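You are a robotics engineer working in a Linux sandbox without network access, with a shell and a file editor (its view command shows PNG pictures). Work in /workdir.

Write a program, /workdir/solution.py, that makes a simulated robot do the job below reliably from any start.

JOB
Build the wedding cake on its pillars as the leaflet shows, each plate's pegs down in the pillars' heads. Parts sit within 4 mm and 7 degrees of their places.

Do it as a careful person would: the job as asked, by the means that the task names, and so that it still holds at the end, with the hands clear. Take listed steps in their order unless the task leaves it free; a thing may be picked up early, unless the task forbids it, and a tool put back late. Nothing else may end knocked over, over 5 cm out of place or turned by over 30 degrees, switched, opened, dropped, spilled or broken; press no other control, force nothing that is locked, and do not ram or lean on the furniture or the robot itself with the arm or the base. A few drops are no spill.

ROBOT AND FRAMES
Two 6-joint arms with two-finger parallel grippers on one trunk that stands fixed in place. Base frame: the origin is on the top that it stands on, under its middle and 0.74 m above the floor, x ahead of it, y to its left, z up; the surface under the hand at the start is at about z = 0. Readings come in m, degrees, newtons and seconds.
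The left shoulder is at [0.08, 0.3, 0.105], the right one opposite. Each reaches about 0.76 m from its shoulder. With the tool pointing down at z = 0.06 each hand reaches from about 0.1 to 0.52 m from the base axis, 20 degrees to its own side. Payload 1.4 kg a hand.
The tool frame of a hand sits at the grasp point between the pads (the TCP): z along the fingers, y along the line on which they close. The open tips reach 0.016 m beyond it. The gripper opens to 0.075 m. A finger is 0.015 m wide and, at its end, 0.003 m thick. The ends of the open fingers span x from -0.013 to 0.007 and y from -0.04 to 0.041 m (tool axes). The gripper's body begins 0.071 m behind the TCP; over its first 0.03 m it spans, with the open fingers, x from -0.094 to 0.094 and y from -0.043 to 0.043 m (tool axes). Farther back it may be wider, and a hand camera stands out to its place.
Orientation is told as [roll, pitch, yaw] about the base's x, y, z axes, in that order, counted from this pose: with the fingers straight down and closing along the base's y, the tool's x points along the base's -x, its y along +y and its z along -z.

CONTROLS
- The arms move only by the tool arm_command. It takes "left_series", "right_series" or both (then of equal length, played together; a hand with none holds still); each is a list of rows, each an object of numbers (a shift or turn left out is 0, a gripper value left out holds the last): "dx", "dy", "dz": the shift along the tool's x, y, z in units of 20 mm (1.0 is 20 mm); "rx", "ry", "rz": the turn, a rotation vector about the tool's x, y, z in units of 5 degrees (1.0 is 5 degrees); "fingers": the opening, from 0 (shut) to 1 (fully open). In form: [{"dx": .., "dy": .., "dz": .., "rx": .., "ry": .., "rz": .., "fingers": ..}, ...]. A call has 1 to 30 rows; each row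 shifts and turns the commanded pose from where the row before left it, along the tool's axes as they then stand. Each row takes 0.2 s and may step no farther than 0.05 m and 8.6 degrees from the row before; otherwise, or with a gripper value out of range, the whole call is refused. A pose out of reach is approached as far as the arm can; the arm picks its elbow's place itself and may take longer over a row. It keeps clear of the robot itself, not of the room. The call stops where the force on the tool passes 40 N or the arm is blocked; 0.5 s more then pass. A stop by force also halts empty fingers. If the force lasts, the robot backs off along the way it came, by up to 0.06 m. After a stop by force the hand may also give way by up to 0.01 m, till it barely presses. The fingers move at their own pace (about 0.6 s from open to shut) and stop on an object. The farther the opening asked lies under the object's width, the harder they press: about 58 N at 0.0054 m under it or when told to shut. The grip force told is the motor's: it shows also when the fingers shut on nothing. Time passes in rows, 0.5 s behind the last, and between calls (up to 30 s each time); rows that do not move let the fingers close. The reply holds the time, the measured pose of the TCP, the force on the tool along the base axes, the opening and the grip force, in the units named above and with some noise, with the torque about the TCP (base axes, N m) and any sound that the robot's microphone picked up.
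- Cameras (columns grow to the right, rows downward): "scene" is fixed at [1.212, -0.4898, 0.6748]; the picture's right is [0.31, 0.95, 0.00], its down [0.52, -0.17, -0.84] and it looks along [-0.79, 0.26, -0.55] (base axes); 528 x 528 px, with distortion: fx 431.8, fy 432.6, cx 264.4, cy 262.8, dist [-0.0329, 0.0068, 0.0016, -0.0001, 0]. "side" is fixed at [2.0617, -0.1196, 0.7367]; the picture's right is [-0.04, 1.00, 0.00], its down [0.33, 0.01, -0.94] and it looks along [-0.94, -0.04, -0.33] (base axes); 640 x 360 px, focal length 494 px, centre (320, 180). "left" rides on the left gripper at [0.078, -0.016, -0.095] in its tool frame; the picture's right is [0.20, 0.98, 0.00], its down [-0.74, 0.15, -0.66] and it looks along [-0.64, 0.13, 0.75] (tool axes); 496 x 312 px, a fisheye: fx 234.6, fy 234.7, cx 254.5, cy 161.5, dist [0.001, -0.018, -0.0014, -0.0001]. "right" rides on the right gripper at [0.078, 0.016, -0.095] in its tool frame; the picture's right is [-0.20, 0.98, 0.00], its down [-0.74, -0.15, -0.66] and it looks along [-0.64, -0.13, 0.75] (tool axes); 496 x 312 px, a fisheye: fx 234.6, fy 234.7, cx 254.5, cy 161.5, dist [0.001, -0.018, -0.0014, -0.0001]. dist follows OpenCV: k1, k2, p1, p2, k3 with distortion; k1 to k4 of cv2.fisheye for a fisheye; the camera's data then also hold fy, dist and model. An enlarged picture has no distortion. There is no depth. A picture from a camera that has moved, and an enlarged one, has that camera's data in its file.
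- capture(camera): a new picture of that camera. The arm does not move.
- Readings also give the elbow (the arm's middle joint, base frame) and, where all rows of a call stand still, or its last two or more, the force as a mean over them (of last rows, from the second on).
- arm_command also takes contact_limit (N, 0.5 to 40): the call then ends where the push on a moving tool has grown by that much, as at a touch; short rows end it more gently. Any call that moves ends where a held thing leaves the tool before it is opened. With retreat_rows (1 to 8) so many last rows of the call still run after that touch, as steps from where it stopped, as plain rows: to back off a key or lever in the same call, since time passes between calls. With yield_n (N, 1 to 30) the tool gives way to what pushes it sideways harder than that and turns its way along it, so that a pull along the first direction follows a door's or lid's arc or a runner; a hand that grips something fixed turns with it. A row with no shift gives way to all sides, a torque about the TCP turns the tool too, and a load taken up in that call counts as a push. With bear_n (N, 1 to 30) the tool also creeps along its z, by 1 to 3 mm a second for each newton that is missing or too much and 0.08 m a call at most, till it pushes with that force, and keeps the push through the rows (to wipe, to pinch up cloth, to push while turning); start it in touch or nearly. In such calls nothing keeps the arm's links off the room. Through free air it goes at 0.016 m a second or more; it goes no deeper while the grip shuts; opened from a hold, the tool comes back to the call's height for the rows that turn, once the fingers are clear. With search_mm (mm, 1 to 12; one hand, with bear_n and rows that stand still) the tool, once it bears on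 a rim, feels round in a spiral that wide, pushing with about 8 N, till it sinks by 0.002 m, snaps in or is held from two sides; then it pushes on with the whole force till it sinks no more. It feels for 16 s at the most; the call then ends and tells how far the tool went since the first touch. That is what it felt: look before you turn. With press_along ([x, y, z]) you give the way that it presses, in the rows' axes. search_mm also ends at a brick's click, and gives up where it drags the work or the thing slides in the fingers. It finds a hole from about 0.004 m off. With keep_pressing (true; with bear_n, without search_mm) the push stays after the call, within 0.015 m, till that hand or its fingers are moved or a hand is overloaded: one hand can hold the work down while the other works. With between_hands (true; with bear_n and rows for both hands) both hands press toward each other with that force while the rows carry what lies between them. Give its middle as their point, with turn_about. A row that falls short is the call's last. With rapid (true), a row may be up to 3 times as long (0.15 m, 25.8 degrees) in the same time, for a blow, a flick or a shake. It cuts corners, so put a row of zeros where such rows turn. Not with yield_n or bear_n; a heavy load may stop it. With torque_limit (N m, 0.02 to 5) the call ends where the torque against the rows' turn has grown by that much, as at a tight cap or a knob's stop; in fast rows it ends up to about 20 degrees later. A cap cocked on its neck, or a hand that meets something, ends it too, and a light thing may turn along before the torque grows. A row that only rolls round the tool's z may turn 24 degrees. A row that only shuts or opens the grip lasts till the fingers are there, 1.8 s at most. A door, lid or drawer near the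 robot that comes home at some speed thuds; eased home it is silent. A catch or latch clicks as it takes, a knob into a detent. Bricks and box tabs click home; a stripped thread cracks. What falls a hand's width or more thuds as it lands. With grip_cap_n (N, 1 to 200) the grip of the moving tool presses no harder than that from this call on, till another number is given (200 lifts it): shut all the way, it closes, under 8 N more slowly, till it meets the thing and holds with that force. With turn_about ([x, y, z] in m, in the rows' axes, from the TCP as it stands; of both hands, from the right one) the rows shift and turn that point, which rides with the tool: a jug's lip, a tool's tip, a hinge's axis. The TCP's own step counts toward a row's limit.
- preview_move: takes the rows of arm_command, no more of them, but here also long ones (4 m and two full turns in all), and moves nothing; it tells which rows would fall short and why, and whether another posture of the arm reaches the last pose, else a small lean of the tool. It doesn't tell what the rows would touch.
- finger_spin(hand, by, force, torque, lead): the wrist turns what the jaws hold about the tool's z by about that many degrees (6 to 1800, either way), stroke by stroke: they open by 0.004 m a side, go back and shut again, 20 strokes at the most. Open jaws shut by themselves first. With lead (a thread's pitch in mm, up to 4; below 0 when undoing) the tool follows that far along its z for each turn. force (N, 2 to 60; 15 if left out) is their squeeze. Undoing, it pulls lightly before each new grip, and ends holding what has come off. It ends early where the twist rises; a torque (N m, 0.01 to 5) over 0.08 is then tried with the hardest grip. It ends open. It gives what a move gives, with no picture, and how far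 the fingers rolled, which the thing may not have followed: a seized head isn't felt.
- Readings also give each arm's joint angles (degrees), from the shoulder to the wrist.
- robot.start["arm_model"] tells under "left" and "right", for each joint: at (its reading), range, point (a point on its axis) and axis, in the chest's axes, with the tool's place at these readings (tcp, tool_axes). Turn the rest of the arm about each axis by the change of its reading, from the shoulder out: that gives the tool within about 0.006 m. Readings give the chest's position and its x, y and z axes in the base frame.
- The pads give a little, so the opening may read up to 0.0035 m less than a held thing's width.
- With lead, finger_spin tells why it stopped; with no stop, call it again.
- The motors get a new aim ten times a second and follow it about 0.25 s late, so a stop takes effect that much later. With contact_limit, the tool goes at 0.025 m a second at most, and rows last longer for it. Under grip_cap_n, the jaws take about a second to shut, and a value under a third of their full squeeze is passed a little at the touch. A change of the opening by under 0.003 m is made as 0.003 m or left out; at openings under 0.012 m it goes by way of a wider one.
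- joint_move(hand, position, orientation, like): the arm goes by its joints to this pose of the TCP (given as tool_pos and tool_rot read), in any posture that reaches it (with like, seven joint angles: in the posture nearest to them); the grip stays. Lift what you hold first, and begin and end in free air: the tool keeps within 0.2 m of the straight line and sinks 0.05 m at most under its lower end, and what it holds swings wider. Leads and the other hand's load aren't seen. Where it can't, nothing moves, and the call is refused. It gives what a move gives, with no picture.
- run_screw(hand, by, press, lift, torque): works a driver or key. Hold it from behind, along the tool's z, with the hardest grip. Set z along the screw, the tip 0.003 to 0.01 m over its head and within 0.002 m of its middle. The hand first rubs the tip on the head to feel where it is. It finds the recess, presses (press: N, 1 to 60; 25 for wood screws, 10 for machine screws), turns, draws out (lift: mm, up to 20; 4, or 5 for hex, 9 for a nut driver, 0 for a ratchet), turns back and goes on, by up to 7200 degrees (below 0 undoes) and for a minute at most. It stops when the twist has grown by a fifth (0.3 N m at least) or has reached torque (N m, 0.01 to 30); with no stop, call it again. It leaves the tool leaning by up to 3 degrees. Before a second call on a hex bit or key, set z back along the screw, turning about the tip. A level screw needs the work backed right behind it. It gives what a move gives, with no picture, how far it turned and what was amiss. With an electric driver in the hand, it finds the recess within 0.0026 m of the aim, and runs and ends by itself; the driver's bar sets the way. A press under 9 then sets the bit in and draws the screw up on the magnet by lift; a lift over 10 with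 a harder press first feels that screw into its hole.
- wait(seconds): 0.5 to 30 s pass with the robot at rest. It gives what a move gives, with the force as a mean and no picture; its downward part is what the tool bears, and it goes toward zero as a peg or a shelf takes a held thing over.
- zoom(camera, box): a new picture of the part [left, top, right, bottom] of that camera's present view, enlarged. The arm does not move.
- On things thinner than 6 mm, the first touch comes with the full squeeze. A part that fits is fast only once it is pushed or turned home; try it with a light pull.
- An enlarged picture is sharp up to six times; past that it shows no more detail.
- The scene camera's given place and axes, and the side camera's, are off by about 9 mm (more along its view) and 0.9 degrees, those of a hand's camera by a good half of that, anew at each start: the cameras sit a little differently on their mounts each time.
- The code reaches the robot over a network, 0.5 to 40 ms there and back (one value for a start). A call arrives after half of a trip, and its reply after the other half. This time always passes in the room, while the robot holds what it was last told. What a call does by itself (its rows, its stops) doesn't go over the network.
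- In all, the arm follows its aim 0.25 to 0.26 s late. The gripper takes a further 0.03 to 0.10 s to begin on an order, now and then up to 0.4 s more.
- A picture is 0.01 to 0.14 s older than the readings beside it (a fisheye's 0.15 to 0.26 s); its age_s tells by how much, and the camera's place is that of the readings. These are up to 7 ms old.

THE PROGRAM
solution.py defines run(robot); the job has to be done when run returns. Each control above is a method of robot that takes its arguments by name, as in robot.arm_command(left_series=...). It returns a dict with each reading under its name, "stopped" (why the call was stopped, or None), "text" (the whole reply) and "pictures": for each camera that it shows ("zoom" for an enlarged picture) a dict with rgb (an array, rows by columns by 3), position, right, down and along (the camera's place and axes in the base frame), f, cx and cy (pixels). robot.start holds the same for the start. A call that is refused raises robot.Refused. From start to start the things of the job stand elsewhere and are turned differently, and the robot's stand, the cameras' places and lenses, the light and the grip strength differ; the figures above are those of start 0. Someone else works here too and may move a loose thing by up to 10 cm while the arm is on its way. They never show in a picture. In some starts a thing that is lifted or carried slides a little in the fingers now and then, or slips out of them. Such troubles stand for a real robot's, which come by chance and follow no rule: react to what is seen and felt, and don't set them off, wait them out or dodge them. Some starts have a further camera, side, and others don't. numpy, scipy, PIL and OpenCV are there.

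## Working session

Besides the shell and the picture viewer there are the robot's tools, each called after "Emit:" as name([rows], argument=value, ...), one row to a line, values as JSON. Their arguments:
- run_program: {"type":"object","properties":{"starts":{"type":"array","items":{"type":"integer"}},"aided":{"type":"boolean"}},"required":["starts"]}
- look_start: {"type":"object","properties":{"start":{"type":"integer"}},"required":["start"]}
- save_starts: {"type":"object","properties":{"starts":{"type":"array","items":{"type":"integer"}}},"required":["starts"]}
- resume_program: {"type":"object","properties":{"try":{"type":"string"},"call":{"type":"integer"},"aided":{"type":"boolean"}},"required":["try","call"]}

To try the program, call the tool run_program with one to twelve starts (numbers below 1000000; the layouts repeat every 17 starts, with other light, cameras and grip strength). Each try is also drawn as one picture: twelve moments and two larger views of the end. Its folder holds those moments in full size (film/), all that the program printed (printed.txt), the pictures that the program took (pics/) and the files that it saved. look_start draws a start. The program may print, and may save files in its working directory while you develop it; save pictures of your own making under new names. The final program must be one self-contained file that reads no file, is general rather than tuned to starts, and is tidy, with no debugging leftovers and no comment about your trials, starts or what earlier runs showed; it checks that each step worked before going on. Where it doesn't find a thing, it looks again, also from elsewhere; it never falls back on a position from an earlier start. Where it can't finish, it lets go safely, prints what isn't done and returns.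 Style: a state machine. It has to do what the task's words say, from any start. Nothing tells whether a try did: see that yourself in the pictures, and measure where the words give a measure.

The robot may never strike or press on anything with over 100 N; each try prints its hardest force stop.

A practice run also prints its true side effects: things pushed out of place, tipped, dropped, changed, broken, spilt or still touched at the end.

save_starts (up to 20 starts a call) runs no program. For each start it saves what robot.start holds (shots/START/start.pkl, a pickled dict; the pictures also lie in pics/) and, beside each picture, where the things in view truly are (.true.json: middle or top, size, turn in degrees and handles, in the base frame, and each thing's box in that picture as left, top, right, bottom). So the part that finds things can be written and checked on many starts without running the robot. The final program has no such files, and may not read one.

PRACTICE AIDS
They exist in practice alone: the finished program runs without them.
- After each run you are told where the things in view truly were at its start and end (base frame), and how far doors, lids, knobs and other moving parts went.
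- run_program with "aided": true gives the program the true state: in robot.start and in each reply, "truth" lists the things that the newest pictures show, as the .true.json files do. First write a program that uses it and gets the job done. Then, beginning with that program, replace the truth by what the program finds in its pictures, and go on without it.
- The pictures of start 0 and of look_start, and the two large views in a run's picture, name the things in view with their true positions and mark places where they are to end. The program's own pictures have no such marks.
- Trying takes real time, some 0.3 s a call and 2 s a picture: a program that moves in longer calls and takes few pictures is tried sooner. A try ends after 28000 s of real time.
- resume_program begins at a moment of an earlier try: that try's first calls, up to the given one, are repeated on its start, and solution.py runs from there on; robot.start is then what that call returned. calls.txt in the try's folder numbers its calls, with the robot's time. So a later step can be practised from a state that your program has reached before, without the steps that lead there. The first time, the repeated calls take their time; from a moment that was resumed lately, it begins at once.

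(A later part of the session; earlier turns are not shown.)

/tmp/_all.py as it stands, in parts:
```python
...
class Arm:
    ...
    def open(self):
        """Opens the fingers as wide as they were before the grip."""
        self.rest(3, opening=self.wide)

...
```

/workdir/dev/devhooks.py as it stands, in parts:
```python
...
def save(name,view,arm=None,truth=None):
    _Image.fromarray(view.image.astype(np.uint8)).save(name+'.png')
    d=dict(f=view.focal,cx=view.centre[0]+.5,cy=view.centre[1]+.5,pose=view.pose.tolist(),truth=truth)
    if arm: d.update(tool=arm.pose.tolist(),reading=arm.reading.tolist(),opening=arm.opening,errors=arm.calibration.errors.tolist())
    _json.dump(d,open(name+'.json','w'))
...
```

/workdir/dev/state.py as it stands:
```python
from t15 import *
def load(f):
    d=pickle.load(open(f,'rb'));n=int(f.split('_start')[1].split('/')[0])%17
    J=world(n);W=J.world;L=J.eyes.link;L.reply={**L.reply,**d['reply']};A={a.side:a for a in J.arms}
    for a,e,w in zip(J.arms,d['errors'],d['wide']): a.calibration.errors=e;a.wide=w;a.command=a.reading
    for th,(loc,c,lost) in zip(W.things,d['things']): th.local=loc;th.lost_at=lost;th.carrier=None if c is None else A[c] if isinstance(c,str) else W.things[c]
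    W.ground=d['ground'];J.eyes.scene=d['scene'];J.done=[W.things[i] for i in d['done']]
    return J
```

View /workdir/runs/027_start1017/film.png

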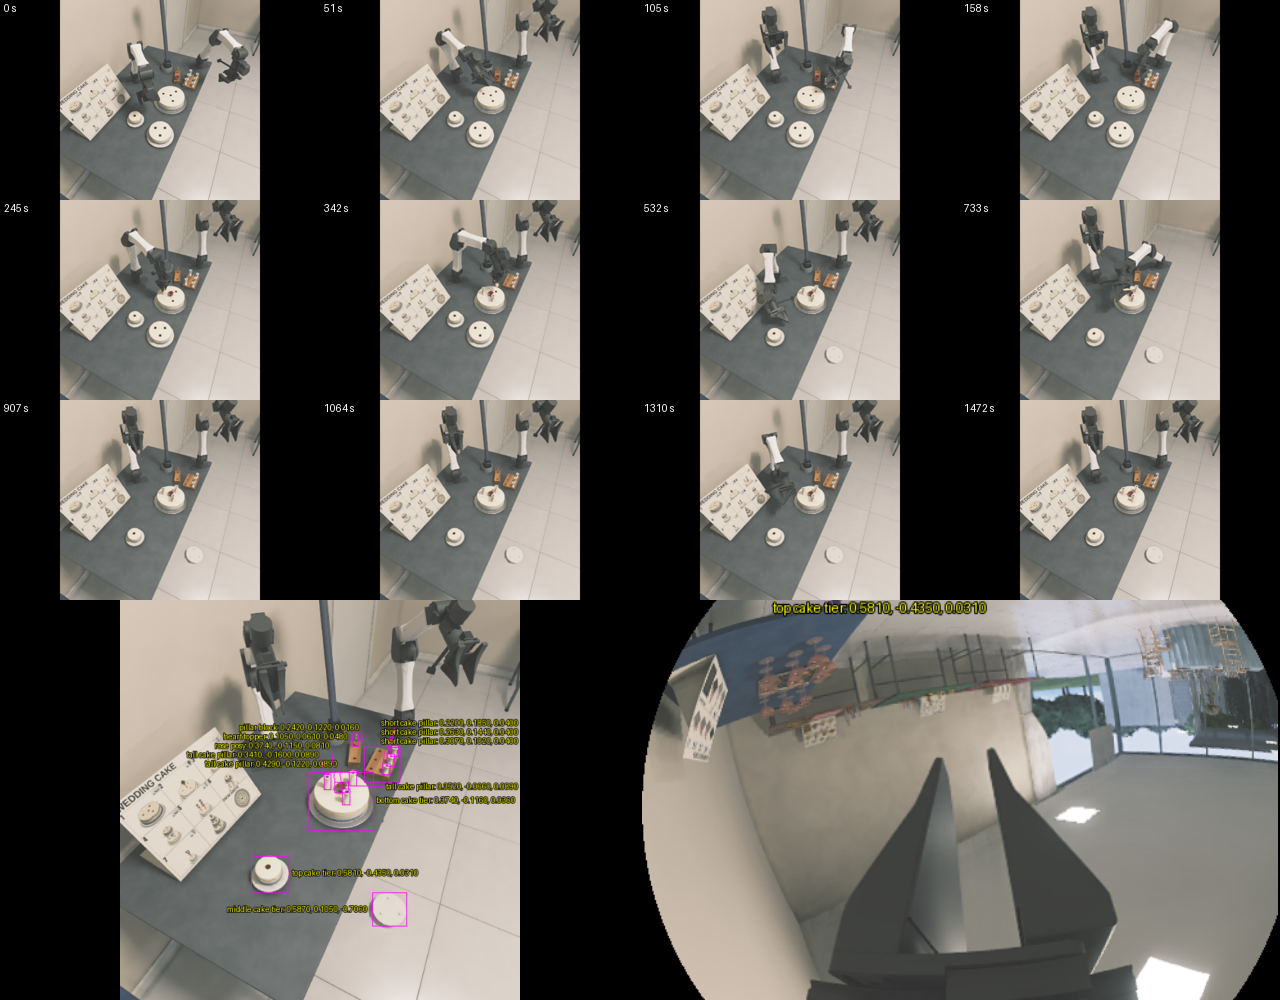

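```bash
cd /workdir; cat src/j_job.py
```

```text
# ---------------------------------------------------------------- the job

State = enum.Enum("State", "BEGIN SURVEY CALIBRATE CHOOSE PICK CLEAR_WAY NUDGE PINCH HAND_OVER SEAT CHECK FACE_FRONT "
                           "INSPECT RECOVER SEEK RETAKE STOW SET_DOWN GIVE_UP END")

SETBACKS = Trouble, ValueError, cv2.error       # the last two: a picture or a pose that the sums cannot use


class Job:
    """The state machine. Each state is the method of its name, which returns the next state."""

    PATIENCE = 10       # troubles in one step before the job is given up
    FUMBLES = 4         # troubles with one grip before the thing is put down and taken anew

    def __init__(self, robot):
        link = Link(robot)
        self.arms = [Arm(link, "right"), Arm(link, "left")]
        self.eyes = Eyes(link, self.arms)
        self.world = World(self.eyes)
        self.pilots = [Pilot(self.world, *self.arms), Pilot(self.world, *self.arms[::-1])]
        self.giver, self.taker = self.pilots
        bottom, middle, top = self.world.tiers
        self.steps = [Step(POSY, bottom, BOTTOM.sockets[3]),
                      *[Step(TALL, bottom, socket) for socket in BOTTOM.sockets[:3]],
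                      Step(MIDDLE, bottom, (BOTTOM.height + TALL.height - MIDDLE.depth) * Z),
                      *[Step(SHORT, middle, socket) for socket in MIDDLE.sockets],
                      Step(TOP, middle, (MIDDLE.height + SHORT.height - TOP.depth) * Z),
                      Step(HEART, top, TOP.sockets[0])]
        self.done = []                      # the thing that each finished step has set
        self.calibrated = []
        self.pilot = self.thing = self.plan = None      # who works on what, and how
        self.missed = None                  # a thing that a hand's camera did not find in its place
        self.troubles = self.fumbles = self.nudges = 0

    @property
    def step(self):
        """The first step that is not done, or else the last."""
        return self.steps[min(len(self.done), len(self.steps) - 1)]

    def run(self):
        state = State.BEGIN
        while state is not State.END:
            for pilot in self.pilots:
                pilot.whim = 0.3 * max(self.troubles - 1, 0)
            try:
                state = getattr(self, state.name.lower())()
            except SETBACKS as trouble:
                print(f"Trouble in {state.name}: {trouble}.")
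                self.troubles += 1
                self.fumbles += 1
                state = State.RECOVER if self.troubles <= self.PATIENCE else State.GIVE_UP

    # ---- finding everything

    def begin(self):
        """Lifts both hands out of the view and levels the scene camera on the tiers."""
        for pilot in self.pilots:
            if origin(pilot.arm.pose)[2] < 0.16:
                pilot.arm.shift(raised(pilot.arm.pose, 60 * MM) @ turn(Y, -10 * DEG), 20 * MM)
            pilot.park()
        sightings = {tier: self.world.find(tier)[1] for tier in self.world.tiers}
        sightings = {tier: found for tier, found in sightings.items() if found.sure(0.6)}
        if sightings:
            poses = self.world.level_scene_camera(list(sightings.values()))
            self.locate(self.world.leaflet)
            for tier, pose in zip(sightings, poses):
                self.world.stand(tier, pose)
        return State.SURVEY

    def park(self):
        for pilot in self.pilots:
            pilot.park()

    def viewpoints(self, point):
        """Brings one hand's camera after the other to places from which it sees a point; yields its arm."""
        for pilot in self.pilots:
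            self.park()
            for q in [] if pilot.has_tier() else pilot.lookouts(point, 2):
                pilot.travel(q)
                pilot.arm.rest()
                yield pilot.arm
        self.park()

    def searches(self, thing):
        """Ever wider searches for a thing on the table, at last with the hands' cameras."""
        places = World.AREA if thing.lost_at is None else [thing.lost_at * [1, 1, 0]]
        if thing.local is not None:
            yield self.world.measure(thing, None, 6 * MM, FIRM)
            places = [origin(thing.pose)]
        yield self.world.find(thing)
        for place in places:
            for arm in self.viewpoints(place + thing.kind.middle):
                yield self.world.find(thing, arm, place + thing.kind.middle)

    def locate(self, thing):
        for view, found in self.searches(thing):
            if found.sure(0.52) and found.merit > 0.25:
                self.world.stand(thing, grounded(view, found.pose))
                self.park()
                return
        raise Trouble(f"the {thing.kind.name} is not to be seen")

    def survey(self):
        """Parks the hands and finds anew whatever is not in its place."""
        self.park()
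        doubtful = self.world.doubtful()
        for thing in self.world.standing:
            if thing in doubtful or thing is self.missed:
                self.locate(thing)
        self.missed = None
        return State.CALIBRATE if len(self.calibrated) < len(self.pilots) else State.CHOOSE

    def calibrate(self):
        """Looks at the bottom tier and at the fingers from many postures of one arm."""
        pilot, bottom = self.pilots[len(self.calibrated)], self.world.tiers[0]
        arm, tier_views, finger_views = pilot.arm, 0, 0
        arm.calibration, before = Calibration(arm.kinematics), bottom.pose
        for q in pilot.lookouts(bottom.middle + 25 * MM * Z, 8):
            pilot.travel(q, FULL_OPENING)
            arm.rest()
            view, found = self.world.measure(bottom, arm, (30 if tier_views else 70) * MM, [0.1] * 3 + [0.02] * 3)
            if found.sure(0.6):
                arm.calibration.add(view, found, bottom.pose)
                tier_views += 1
            if finger_views < 3:
                view = self.eyes.look(arm, origin(arm.pose), 55 * MM)
                view.solids = []
                found = fit(view, finger_edges(arm.opening), arm.pose, [0.01] * 3 + [0.004] * 3, (24, 16, 10, 6, 3, 2))
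                if found.sure(0.6):
                    arm.calibration.add(view, found)
                    finger_views += 1
        pilot.park()
        self.locate(bottom)
        off, askew = apart(before, bottom.pose)
        if off > 4 * MM or askew > 2 * DEG:
            raise Trouble("the bottom tier was moved during the calibration")
        if tier_views < 6 or not finger_views:
            raise Trouble(f"the {arm.side} hand's camera showed too little for a calibration")
        self.calibrated.append(pilot)
        return State.SURVEY

    def choose(self):
        """Picks the state that carries the present step on from where it stands."""
        if any(thing.lost for thing in self.world.things):
            return State.SEEK
        if len(self.done) == len(self.steps):
            return State.INSPECT if self.faces_front() else State.FACE_FRONT
        if any(pilot.load() for pilot in self.pilots):
            if self.fumbles >= self.FUMBLES:
                return State.STOW if self.fumbles == self.FUMBLES and self.thing in self.world.parts else State.SET_DOWN
            return State.HAND_OVER if self.giver.has_tier() else State.SEAT
        if isinstance(self.step.kind, Part):
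            return State.PICK
        self.thing = next(tier for tier in self.world.tiers if tier.kind is self.step.kind)
        return State.RETAKE if self.thing.carrier or toppled(self.thing.pose) else State.CLEAR_WAY

    def watch(self):
        """Makes sure that nothing was moved while the hand was on its way."""
        for thing in self.world.doubtful():
            view, found = self.world.find(thing)
            if found.merit > 0.55 and apart(grounded(view, found.pose), thing.pose)[0] > 10 * MM:
                raise Trouble(f"the {thing.kind.name} has been moved")

    def sight(self, thing, arm, span=10 * MM, focus=None):
        """Moves a thing, with all that it stands on, to where the hand's camera sees it."""
        arm.rest()
        root = thing.root
        stands, loose = root.carrier is None and root in self.world.standing, root in self.world.parts
        view, found = self.world.measure(thing, arm, span, FALLEN if loose else UPRIGHT, focus=focus)
        moved = found.pose @ inv(thing.pose) @ root.pose
        if not found.sure() or stands and not toppled(moved) and not -16 * MM < origin(moved)[2] < 10 * MM:
            self.missed = root if stands else None
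            raise Trouble(f"the {thing.kind.name} is not where it was")
        if loose:
            self.world.settle(root, moved, view)
        else:
            root.put(moved, root.carrier)
        return view

    def sight_held(self, thing, arm):
        view, found = self.world.measure_held(thing, arm)
        if not arm.holds() or not found.sure():
            raise Trouble(f"the {thing.kind.name} is not to be seen in the fingers")
        thing.put(found.pose, arm)
        return view

    def check_pegs(self, view, tier):
        """Plans anew where a held tier's pegs prove to be turned otherwise than was thought."""
        pose = self.world.by_pegs(view, tier, tier.pose)
        if apart(pose, tier.pose)[1] > 30 * DEG:
            tier.put(alike(pose, self.world.tiers[0].pose, tier.kind.symmetry), tier.carrier)
            raise Trouble(f"the {tier.kind.name}'s pegs are not where they were thought to be")

    # ---- taking a thing up

    def grasp(self, arm, thing, hold, spin=0.0):
        arm.rest(6, opening=0, grip_cap_n=hold.force)
        if not arm.holds(hold.width):
            if isinstance(thing.kind, Part) and self.troubles > 1 and thing not in self.done:
                thing.lose()
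            raise Trouble(f"the fingers did not close on the {thing.kind.name}")
        thing.put(thing.pose @ turn(Z, spin), arm)
        self.fumbles = 0

    def reach_for(self, pick):
        """Brings the open fingers round a small part, guided by the hand's camera."""
        _, self.pilot, self.thing, hold, spin, grip = pick
        arm, part, grip = self.pilot.arm, self.thing, turn(Z, spin) @ grip
        self.pilot.go(raised(part.pose @ grip, 70 * MM), hold.opening)
        self.watch()
        for height, span in ((70 * MM, 20 * MM), (38 * MM, 8 * MM)):
            arm.approach([raised(part.pose @ grip, height)])
            self.sight(part.carrier or part, arm, span, (part.middle, 75 * MM))
        arm.approach(raised(part.pose @ grip, np.array([30, 12, 0]) * MM))
        return part.pose @ grip

    def pick(self):
        """Draws a small part out of its block, or lifts it from where it fell."""
        free = [part for part in self.world.parts if part.kind is self.step.kind and part not in self.done]
        pick = plan_pick(self.pilots, self.step, free)
        arm, tool = pick.pilot.arm, self.reach_for(pick)
        self.grasp(arm, pick.thing, pick.hold, pick.spin)
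        arm.shift(raised(tool, 30 * MM), 6 * MM)
        arm.shift(raised(tool, 70 * MM))
        arm.rest()
        self.sight_held(pick.thing, arm)
        return State.SEAT

    def come_down(self, tier, tool, back, opening):
        """Brings the fingers down to the table before a tier; gives the tool's pose, corrected by sight."""
        arm, offset = self.pilot.arm, frame(-origin(tier.pose)) @ tool
        self.pilot.go(raised(backed(tool, back), 90 * MM), opening)
        self.watch()
        for height, span in ((90 * MM, 20 * MM), (30 * MM, 10 * MM)):
            arm.approach([raised(backed(tool, back), height)])
            self.sight(tier, arm, span)
            tool = frame(np.maximum(origin(tier.pose), [-np.inf, -np.inf, -4 * MM])) @ offset
        arm.approach(raised(backed(tool, back), np.array([12, 5]) * MM))
        return tool

    def clear_way(self):
        """Finds the flattest pinch on the next tier, after pushing a tier aside where that helps."""
        self.pilot = self.giver
        plans = [plan_pinch(self.pilot, self.thing)]
        if plans[0].cost > 7.5 and self.nudges < 4:
            plans.append(plan_nudge(self.pilot, self.thing))
        self.plan = cheapest(plans, f"the {self.thing.kind.name}'s plate cannot be reached")
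        return State.PINCH if isinstance(self.plan, Pinch) else State.NUDGE

    def nudge(self):
        """Pushes a tier along the table by its plate."""
        arm, (_, tier, tool, distance) = self.pilot.arm, self.plan
        self.nudges += 1
        end = backed(self.come_down(tier, tool, 25 * MM, PUSH_OPENING), -distance)
        self.missed = tier
        arm.approach(backed(end, np.array([distance + 15 * MM, distance / 2, 0])))
        tier.put(frame(distance * heading_of(end)) @ tier.pose)
        arm.shift(backed(end, 25 * MM))
        arm.shift(raised(backed(end, 25 * MM), 90 * MM))
        return State.SURVEY

    def pinch(self):
        """Pinches a tier's plate on the table and lifts it level."""
        arm, tier, plan = self.pilot.arm, self.thing, self.plan
        tool = self.come_down(tier, plan.tool, 22 * MM, pinch_opening(np.arcsin(-plan.tool[2, 2])))
        arm.land(backed(tool, -3 * MM))
        arm.rest(3, opening=0, grip_cap_n=tier.kind.hold.force)
        if not 2.5 * MM < arm.opening < 12 * MM:
            raise Trouble(f"the fingers did not close on the {tier.kind.name}'s plate")
        way = lifting(tool, plan.ahead, plan.rise, np.linspace(0, 1, 25)[1:])
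        tier.carrier, tier.local = arm, inv(way[-1]) @ frame(origin(way[-1]) - origin(tool)) @ tier.pose
        self.fumbles = 0
        arm.play([arm.reading_for(pose) for pose in way])
        self.sight_lifted(tier, arm)
        return State.HAND_OVER

    def sight_lifted(self, tier, arm):
        """Finds how a tier has come to lie in the fingers, and from its pegs how it is turned."""
        arm.rest()
        tool, pose = arm.pose, tier.pose @ frame(tier.kind.hold.height * Z)
        between = frame(-tool[:3, 1] * ((origin(pose) - origin(tool)) @ tool[:3, 1])) @ tier.pose
        view, found = self.world.measure(tier, arm, 15 * MM, LOOSE, between @ turn(Z, np.arange(-24, 25, 6) * DEG))
        if not found.sure():
            raise Trouble(f"the {tier.kind.name} is not to be seen in the fingers")
        pose = self.world.by_pegs(view, tier, found.pose)
        tier.put(alike(pose, self.world.tiers[0].pose, tier.kind.symmetry), arm)

    def take_by_rim(self, pilot, tier, grip):
        """Slides the fingers over the rim of a tier's plate that is off the table, and shuts them."""
        arm = pilot.arm
        pilot.go(tier.pose @ grip @ frame(-55 * MM * Z), tier.kind.hold.opening)
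        for back, span in ((55 * MM, 25 * MM), (24 * MM, 8 * MM)):
            arm.approach([tier.pose @ grip @ frame(-back * Z)])
            self.check_pegs(self.sight(tier, arm, span), tier)
        arm.approach(tier.pose @ grip @ frame(np.outer([-10 * MM, 0], Z)))
        self.grasp(arm, tier, tier.kind.hold)
        self.pilot = pilot

    def hand_over(self):
        """Passes the tier to the other arm, which can hold it level above the cake."""
        arm, tier = self.giver.arm, self.thing
        place, grip = plan_handover(self.giver, self.taker, self.step, tier)
        self.giver.go(place @ inv(tier.local))
        arm.rest()
        self.check_pegs(self.sight_held(tier, arm), tier)
        sag = origin(arm.command)[2] - origin(arm.reading)[2]
        self.take_by_rim(self.taker, tier, grip)
        self.taker.arm.line(raised(self.taker.arm.command, sag), 5 * MM)
        arm.relax()
        arm.rest(3, opening=tier.kind.hold.opening + 8 * MM)
        arm.shift(arm.pose @ frame(-Tier.clear_off * Z))
        self.giver.park()
        return State.SEAT

    # ---- setting a thing in its place

    def line_up(self, carrier, seat):
        """Holds the thing just above its seat, by what the hand's camera shows of both.
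        A small part's pointed peg finds its own way in, so its last tries may be less exact."""
        arm, thing = self.pilot.arm, self.thing
        allowances = [1.5] * 6 if isinstance(thing.kind, Tier) else [1.5, 1.5, 1.5, 2, 2.5, 3]
        for gap, allowed in zip(np.array([25, 5, 5, 5, 5, 5]) * MM, allowances):
            arm.approach([carrier.pose @ raised(seat, thing.kind.depth + gap) @ inv(thing.local)])
            self.sight(carrier, arm, gap + 2 * MM)
            self.sight_held(thing, arm)
            off, askew = apart(carrier.pose @ raised(seat, thing.kind.depth + 5 * MM), thing.pose)
            if off < allowed * MM and askew < allowed * DEG:
                return
        raise Trouble(f"the {thing.kind.name} cannot be lined up over its seat")

    def insert(self, carrier, seat):
        """Carries the held thing over a seat, lines it up, lets it down and lets go."""
        arm, thing, depth = self.pilot.arm, self.thing, self.thing.kind.depth
        self.pilot.go(carrier.pose @ raised(seat, depth + 40 * MM) @ inv(thing.local))
        self.line_up(carrier, seat)
        tool, tier = carrier.pose @ seat @ inv(thing.local), isinstance(thing.kind, Tier)
        short = 1 * MM if tier else stop_short(inv(thing.local), arm.wide)
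        arm.lower(raised(tool, np.linspace(depth, short, 2 + int(depth / (8 * MM)))))
        arm.relax(in_place=tier)
        thing.put(carrier.pose @ seat, carrier)
        arm.open()
        arm.shift(arm.pose @ frame(-thing.kind.clear_off * Z))
        if not tier:
            arm.shift(raised(arm.pose, 30 * MM))

    def seat(self):
        """Sets the held thing in its place on the cake."""
        cost, seat = best_seat(self.pilot, self.step, self.thing, inv(self.thing.local), self.pilot.arm.wide)
        if not np.isfinite(cost):
            self.fumbles = self.fumbles + 1 if self.pilot.has_tier() else self.FUMBLES - 1
            raise Trouble(f"the {self.thing.kind.name}'s seat cannot be reached with this grip")
        self.insert(self.step.carrier, seat)
        return State.CHECK

    def sits(self, thing, arm):
        """Whether a camera shows the thing in its place on its carrier; gives the pose seen, or None."""
        with thing.detached() as carrier:
            below = self.world.measure(carrier, arm, 10 * MM, UPRIGHT)[1]
        place = below.pose @ thing.local
        view, found = self.world.measure(thing, arm, 4 * MM, SEATED, place)
        middle, wanted = (origin(pose @ frame(thing.kind.middle)) for pose in (found.pose, place))
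        aside = norm(np.cross(middle - wanted, unit(middle - origin(view.pose))))
        askew = apart(found.pose, place)[1] if isinstance(thing.kind, Tier) else lean_of(inv(place) @ found.pose)
        if below.sure() and found.sure() and aside < 3 * MM and askew < 5 * DEG:
            return inv(below.pose) @ found.pose

    def confirm(self, thing, arm):
        """Looks at a seated thing, and from elsewhere if need be; one that is not in its place counts as lost."""
        for camera in itertools.chain([arm], self.viewpoints(thing.middle)):
            local = self.sits(thing, camera)
            if local is not None:
                return local
        thing.lose()
        raise Trouble(f"the {thing.kind.name} does not sit in its place")

    def check(self):
        """Makes sure that the step has worked."""
        thing = self.thing
        self.pilot.arm.rest()
        local = self.confirm(thing, self.pilot.arm)
        if isinstance(thing.kind, Tier):
            thing.local = alike(local, np.eye(4), thing.kind.symmetry)
        self.done.append(thing)
        self.troubles = self.nudges = 0
        return State.SURVEY

    def faces_front(self):
        return abs(wrap(yaw_of(self.done[-1].local), HEART.symmetry)) < 3 * DEG

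    def face_front(self):
        """Turns the heart in its socket towards the front, by shutting the fingers on it."""
        pick = plan_turn(self.pilots, self.done[-1])
        arm, heart, top = pick.pilot.arm, pick.thing, pick.thing.carrier
        self.reach_for(pick)
        self.grasp(arm, heart, pick.hold, pick.spin)
        heart.put(heart.pose, top)
        arm.open()
        arm.shift(raised(arm.pose, 60 * MM))
        self.done.pop()
        return State.CHECK

    def inspect(self):
        """Looks the finished cake over once the hands are clear."""
        heart = self.done.pop()
        self.confirm(heart, None)
        self.done.append(heart)
        self.park()
        print("The cake is built.")
        return State.END

    # ---- troubles

    def clear_hands(self):
        """Notes what has left the fingers and takes the hands into free air."""
        for pilot in self.pilots:
            for thing in [] if pilot.arm.holds() else pilot.load():
                thing.lose()
        for pilot in sorted(self.pilots, key=lambda pilot: len(pilot.load())):
            pilot.withdraw(25 * MM if isinstance(self.step.kind, Tier) else 0)

    def recover(self):
        """Clears the hands and gives up the places of things that may have been disturbed."""
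        self.clear_hands()
        loose = [part for part in self.world.parts if part.carrier is None and not part.lost]
        for thing in self.world.group(self.world.tiers[0])[1:] + loose:
            if thing not in self.done:
                thing.lose()
        return State.SURVEY

    def leads(self, part):
        """Places where a fallen part may be: where it was lost, where the scene camera shows its like, and round."""
        around = [part.lost_at * [1, 1, 0] + shift for shift in sorted(lattice(0.2, 0.2, X, Y), key=norm)]
        around = [place for place in around if self.world.on_table(place[None], 0.1)]
        yield self.world.below(part.lost_at)
        for place in around:
            found = self.world.hunt(part, None, place)[1]
            if found.merit > 0.45:
                yield origin(found.pose)
        yield from around

    def seek(self):
        """Looks for a thing that has left the fingers or is not in its seat."""
        thing, step = next(thing for thing in self.world.things if thing.lost), self.step
        if isinstance(thing.kind, Tier):
            seat = step.carrier.pose @ frame(step.seat)
            found = self.world.measure(thing, None, 25 * MM, LOOSE, seat @ turn(Z, np.arange(-60, 60, 6) * DEG))[1]
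            if found.sure(0.55) and apart(found.pose, seat)[0] < 35 * MM:
                thing.put(alike(found.pose, seat, thing.kind.likeness), step.carrier)
            else:
                self.locate(thing)
            return State.SURVEY
        for place in self.leads(thing):
            view, found = best_of(self.world.hunt(thing, arm, place) for arm in self.viewpoints(place))
            if found.merit > 0.55:
                self.world.settle(thing, found.pose, view)
                return State.SURVEY
        print(f"The {thing.kind.name} is not to be found.")
        return State.GIVE_UP

    def retake(self):
        """Lifts a tier that has come to rest askew on its pillars, or has fallen over."""
        tier, lift = self.thing, lift_of(self.thing)
        _, pilot, grip, sloped = plan_retake(self.giver, self.taker, self.step, tier)
        self.take_by_rim(pilot, tier, sloped)
        tier.local = inv(grip)
        pilot.arm.approach(raised(pilot.arm.pose, np.array([0.3, 1]) * lift))
        self.sight_lifted(tier, pilot.arm)
        return State.CHOOSE

    def stow(self):
        """Puts a small part back into a block, from which it can be taken with a better grip."""
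        cost, step, seat = plan_stow(self.pilot, self.thing)
        if not np.isfinite(cost):
            return State.SET_DOWN
        self.insert(step.carrier, seat)
        return State.SURVEY

    def set_down(self):
        """Lays what a hand holds on a free part of the table."""
        self.fumbles = 0
        for pilot in self.pilots:
            for thing in pilot.load():
                arm, (touch, leave) = pilot.arm, plan_set_down(pilot, thing)
                pilot.go(raised(touch, 60 * MM))
                arm.approach(raised(touch, np.array([30, 8]) * MM))
                arm.shift(touch, 3 * MM)
                thing.lose()
                arm.relax()
                arm.open()
                arm.shift(leave, 4 * MM)
                arm.shift(backed(leave, 25 * MM * isinstance(thing.kind, Tier)), 5 * MM)
                arm.shift(raised(arm.pose, 60 * MM))
        return State.SURVEY

    def give_up(self):
        """Lets go safely and tells what is not done."""
        for action in (self.clear_hands, self.set_down, self.park):
            with contextlib.suppress(*SETBACKS):
                action()
        left = [step.kind.name for step in self.steps[len(self.done):]] or ["turning the heart topper to the front"]
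        print("Not done: " + ", ".join(left) + ".")
        return State.END


def run(robot):
    Job(robot).run()
```

```bash
cd /workdir; cat dev/t39.py; grep -n "" runs/027_start1017/calls.txt | awk 'NR>=330 && NR<=440' | cut -c1-200; cat /tmp/mont.py
```

```text
from state import *
import glob,re,json
from PIL import Image
R='/workdir/runs/024_start1000/'
fs=sorted(glob.glob(R+'pics/*_zoom.png'),key=lambda f:int(re.findall(r'\d+',f.split('/')[-1])[0]))
calls=[l.split() for l in open(R+'calls.txt') if l.split()[-1]=='zoom']
M={int(c[0]):f for c,f in zip(calls,fs)}
def pic(i):
    d=json.load(open(M[i][:-3]+'json'));d['rgb']=np.array(Image.open(M[i]).convert('RGB'));return d
J=load('/workdir/runs/025_start1000/state_126_pick.pkl');W=J.world
def handview(i,arm):
    p=pic(i);S=stated_pose(p)
    # camera position -> reading: the zoom keeps the position; find the tool from position + unknown zoom rotation
    return p,S
def overlay(view,items):
    im=view.image.astype(np.uint8).copy()
    for shape,pose in items:
        e=view.visible(shape,pose)
        if len(e.points):
            for u in view.trace(e,pose)[0]: cv2.circle(im,(int(u[0]*16),int(u[1]*16)),14,(255,0,0),-1,cv2.LINE_AA,4)
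    return im
if __name__=='__main__':
    for i in (700,701,707,708,712,713,717,718,724,725,731,732):
        p=pic(i);print(i,p['position'],np.round(p['along'],4),np.round(p['right'],4),p['f'],p['cx'],p['cy'])
    print(open(R+'calls.txt').read().split('\n')[688:740])
330:330 418.8 s arm_command
331:331 419.5 s arm_command
332:332 420.2 s arm_command
333:333 421.0 s arm_command
334:334 421.0 s zoom
335:335 423.4 s arm_command
336:336 424.1 s arm_command
337:337 424.8 s arm_command
338:338 425.6 s arm_command
339:339 426.3 s arm_command
340:340 426.3 s zoom
341:341 427.6 s arm_command
342:342 428.4 s arm_command
343:343 429.1 s arm_command
344:344 429.8 s arm_command
345:345 430.6 s arm_command
346:346 431.3 s arm_command
347:347 432.6 s arm_command
348:348 433.6 s arm_command
349:349 434.3 s arm_command
350:350 435.0 s arm_command
351:351 435.7 s arm_command
352:352 436.5 s arm_command
353:353 437.2 s arm_command
354:354 438.3 s arm_command
355:355 439.1 s arm_command
356:356 440.4 s arm_command
357:357 445.6 s arm_command
358:358 446.7 s wait
359:359 448.0 s arm_command
360:360 449.1 s arm_command
361:361 453.3 s arm_command
362:362 453.4 s zoom
363:363 454.0 s zoom
364:364 456.2 s zoom
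365:365 456.6 s zoom
366:366 458.1 s zoom
367:367 473.1 s arm_command
368:368 473.1 s zoom
369:369 474.4 s arm_command
370:370 475.2 s arm_command
371:371 475.9 s arm_command
372:372 476.6 s arm_command
373:373 476.6 s zoom
374:374 479.0 s arm_command
375:375 479.7 s arm_command
376:376 480.4 s arm_command
377:377 481.1 s arm_command
378:378 481.2 s zoom
379:379 482.5 s arm_command
380:380 483.2 s arm_command
381:381 483.9 s arm_command
382:382 484.6 s arm_command
383:383 485.4 s arm_command
384:384 486.1 s arm_command
385:385 487.0 s arm_command
386:386 487.8 s arm_command
387:387 489.3 s arm_command
388:388 490.0 s arm_command
389:389 491.1 s arm_command
390:390 491.9 s arm_command
391:391 492.6 s arm_command
392:392 493.7 s arm_command
393:393 496.3 s arm_command
394:394 499.3 s arm_command
395:395 499.3 s zoom
396:396 499.7 s zoom
397:397 505.0 s arm_command
398:398 505.0 s zoom
399:399 506.2 s arm_command
400:400 506.9 s arm_command
401:401 507.0 s zoom
402:402 509.3 s arm_command
403:403 510.1 s arm_command
404:404 510.8 s arm_command
405:405 510.8 s zoom
406:406 512.2 s arm_command
407:407 512.9 s arm_command
408:408 513.6 s arm_command
409:409 514.4 s arm_command
410:410 515.1 s arm_command
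411:411 516.4 s arm_command
412:412 517.3 s arm_command
413:413 518.1 s arm_command
414:414 518.8 s arm_command
415:415 519.7 s arm_command
416:416 520.5 s arm_command
417:417 521.4 s arm_command
418:418 522.1 s arm_command
419:419 523.3 s arm_command
420:420 524.0 s arm_command
421:421 525.3 s arm_command
422:422 526.6 s arm_command
423:423 527.8 s arm_command
424:424 528.7 s arm_command
425:425 529.9 s arm_command
426:426 531.0 s arm_command
427:427 532.1 s arm_command
428:428 535.8 s arm_command
429:429 535.8 s zoom
430:430 536.4 s zoom
431:431 537.8 s zoom
432:432 538.1 s zoom
433:433 539.0 s zoom
434:434 541.3 s zoom
435:435 543.4 s zoom
436:436 545.8 s zoom
437:437 547.1 s zoom
438:438 549.2 s zoom
439:439 554.9 s arm_command
440:440 555.6 s arm_command
import sys
from PIL import Image
out=sys.argv[1]; n=int(sys.argv[2]); fs=sys.argv[3:]
ims=[Image.open(f).convert('RGB') for f in fs]
w=max(i.width for i in ims); h=max(i.height for i in ims)
W=Image.new('RGB',(w*n,h*((len(ims)+n-1)//n)))
for j,im in enumerate(ims): W.paste(im,((j%n)*w,(j//n)*h))
W.save(out)
```

```bash
cd /workdir; cat > /tmp/zm.py <<'E'
import sys,glob,re
from PIL import Image,ImageDraw
R=sys.argv[1].rstrip('/')+'/'; a,b=int(sys.argv[2]),int(sys.argv[3]); out=sys.argv[4]; n=int(sys.argv[5]) if len(sys.argv)>5 else 4
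fs=sorted(glob.glob(R+'pics/*_zoom.png'),key=lambda f:int(re.findall(r'\d+',f.split('/')[-1])[0]))
calls=[l.split() for l in open(R+'calls.txt') if l.split()[-1]=='zoom']
sel=[(c,f) for c,f in zip(calls,fs) if a<=int(c[0])<=b]
S=380
W=Image.new('RGB',(S*n,S*((len(sel)+n-1)//n)))
for j,(c,f) in enumerate(sel):
    im=Image.open(f).convert('RGB'); im.thumbnail((S,S)); ImageDraw.Draw(im).text((4,4),f"{c[0]} {c[1]}s",fill=(255,255,0)); W.paste(im,((j%n)*S,(j//n)*S))
W.save(out); print(len(sel))
E
python3 /tmp/zm.py runs/027_start1017 330 431 /tmp/z.png 4; ls runs/027_start1017; ls runs/027_start1017/film
```

```text
18
calls.txt
film
film.png
pics
printed.txt
solution.py
00_0s.png
01_51s.png
02_105s.png
03_158s.png
04_245s.png
05_342s.png
06_532s.png
07_733s.png
08_907s.png
09_1064s.png
10_1310s.png
11_1472s.png
```

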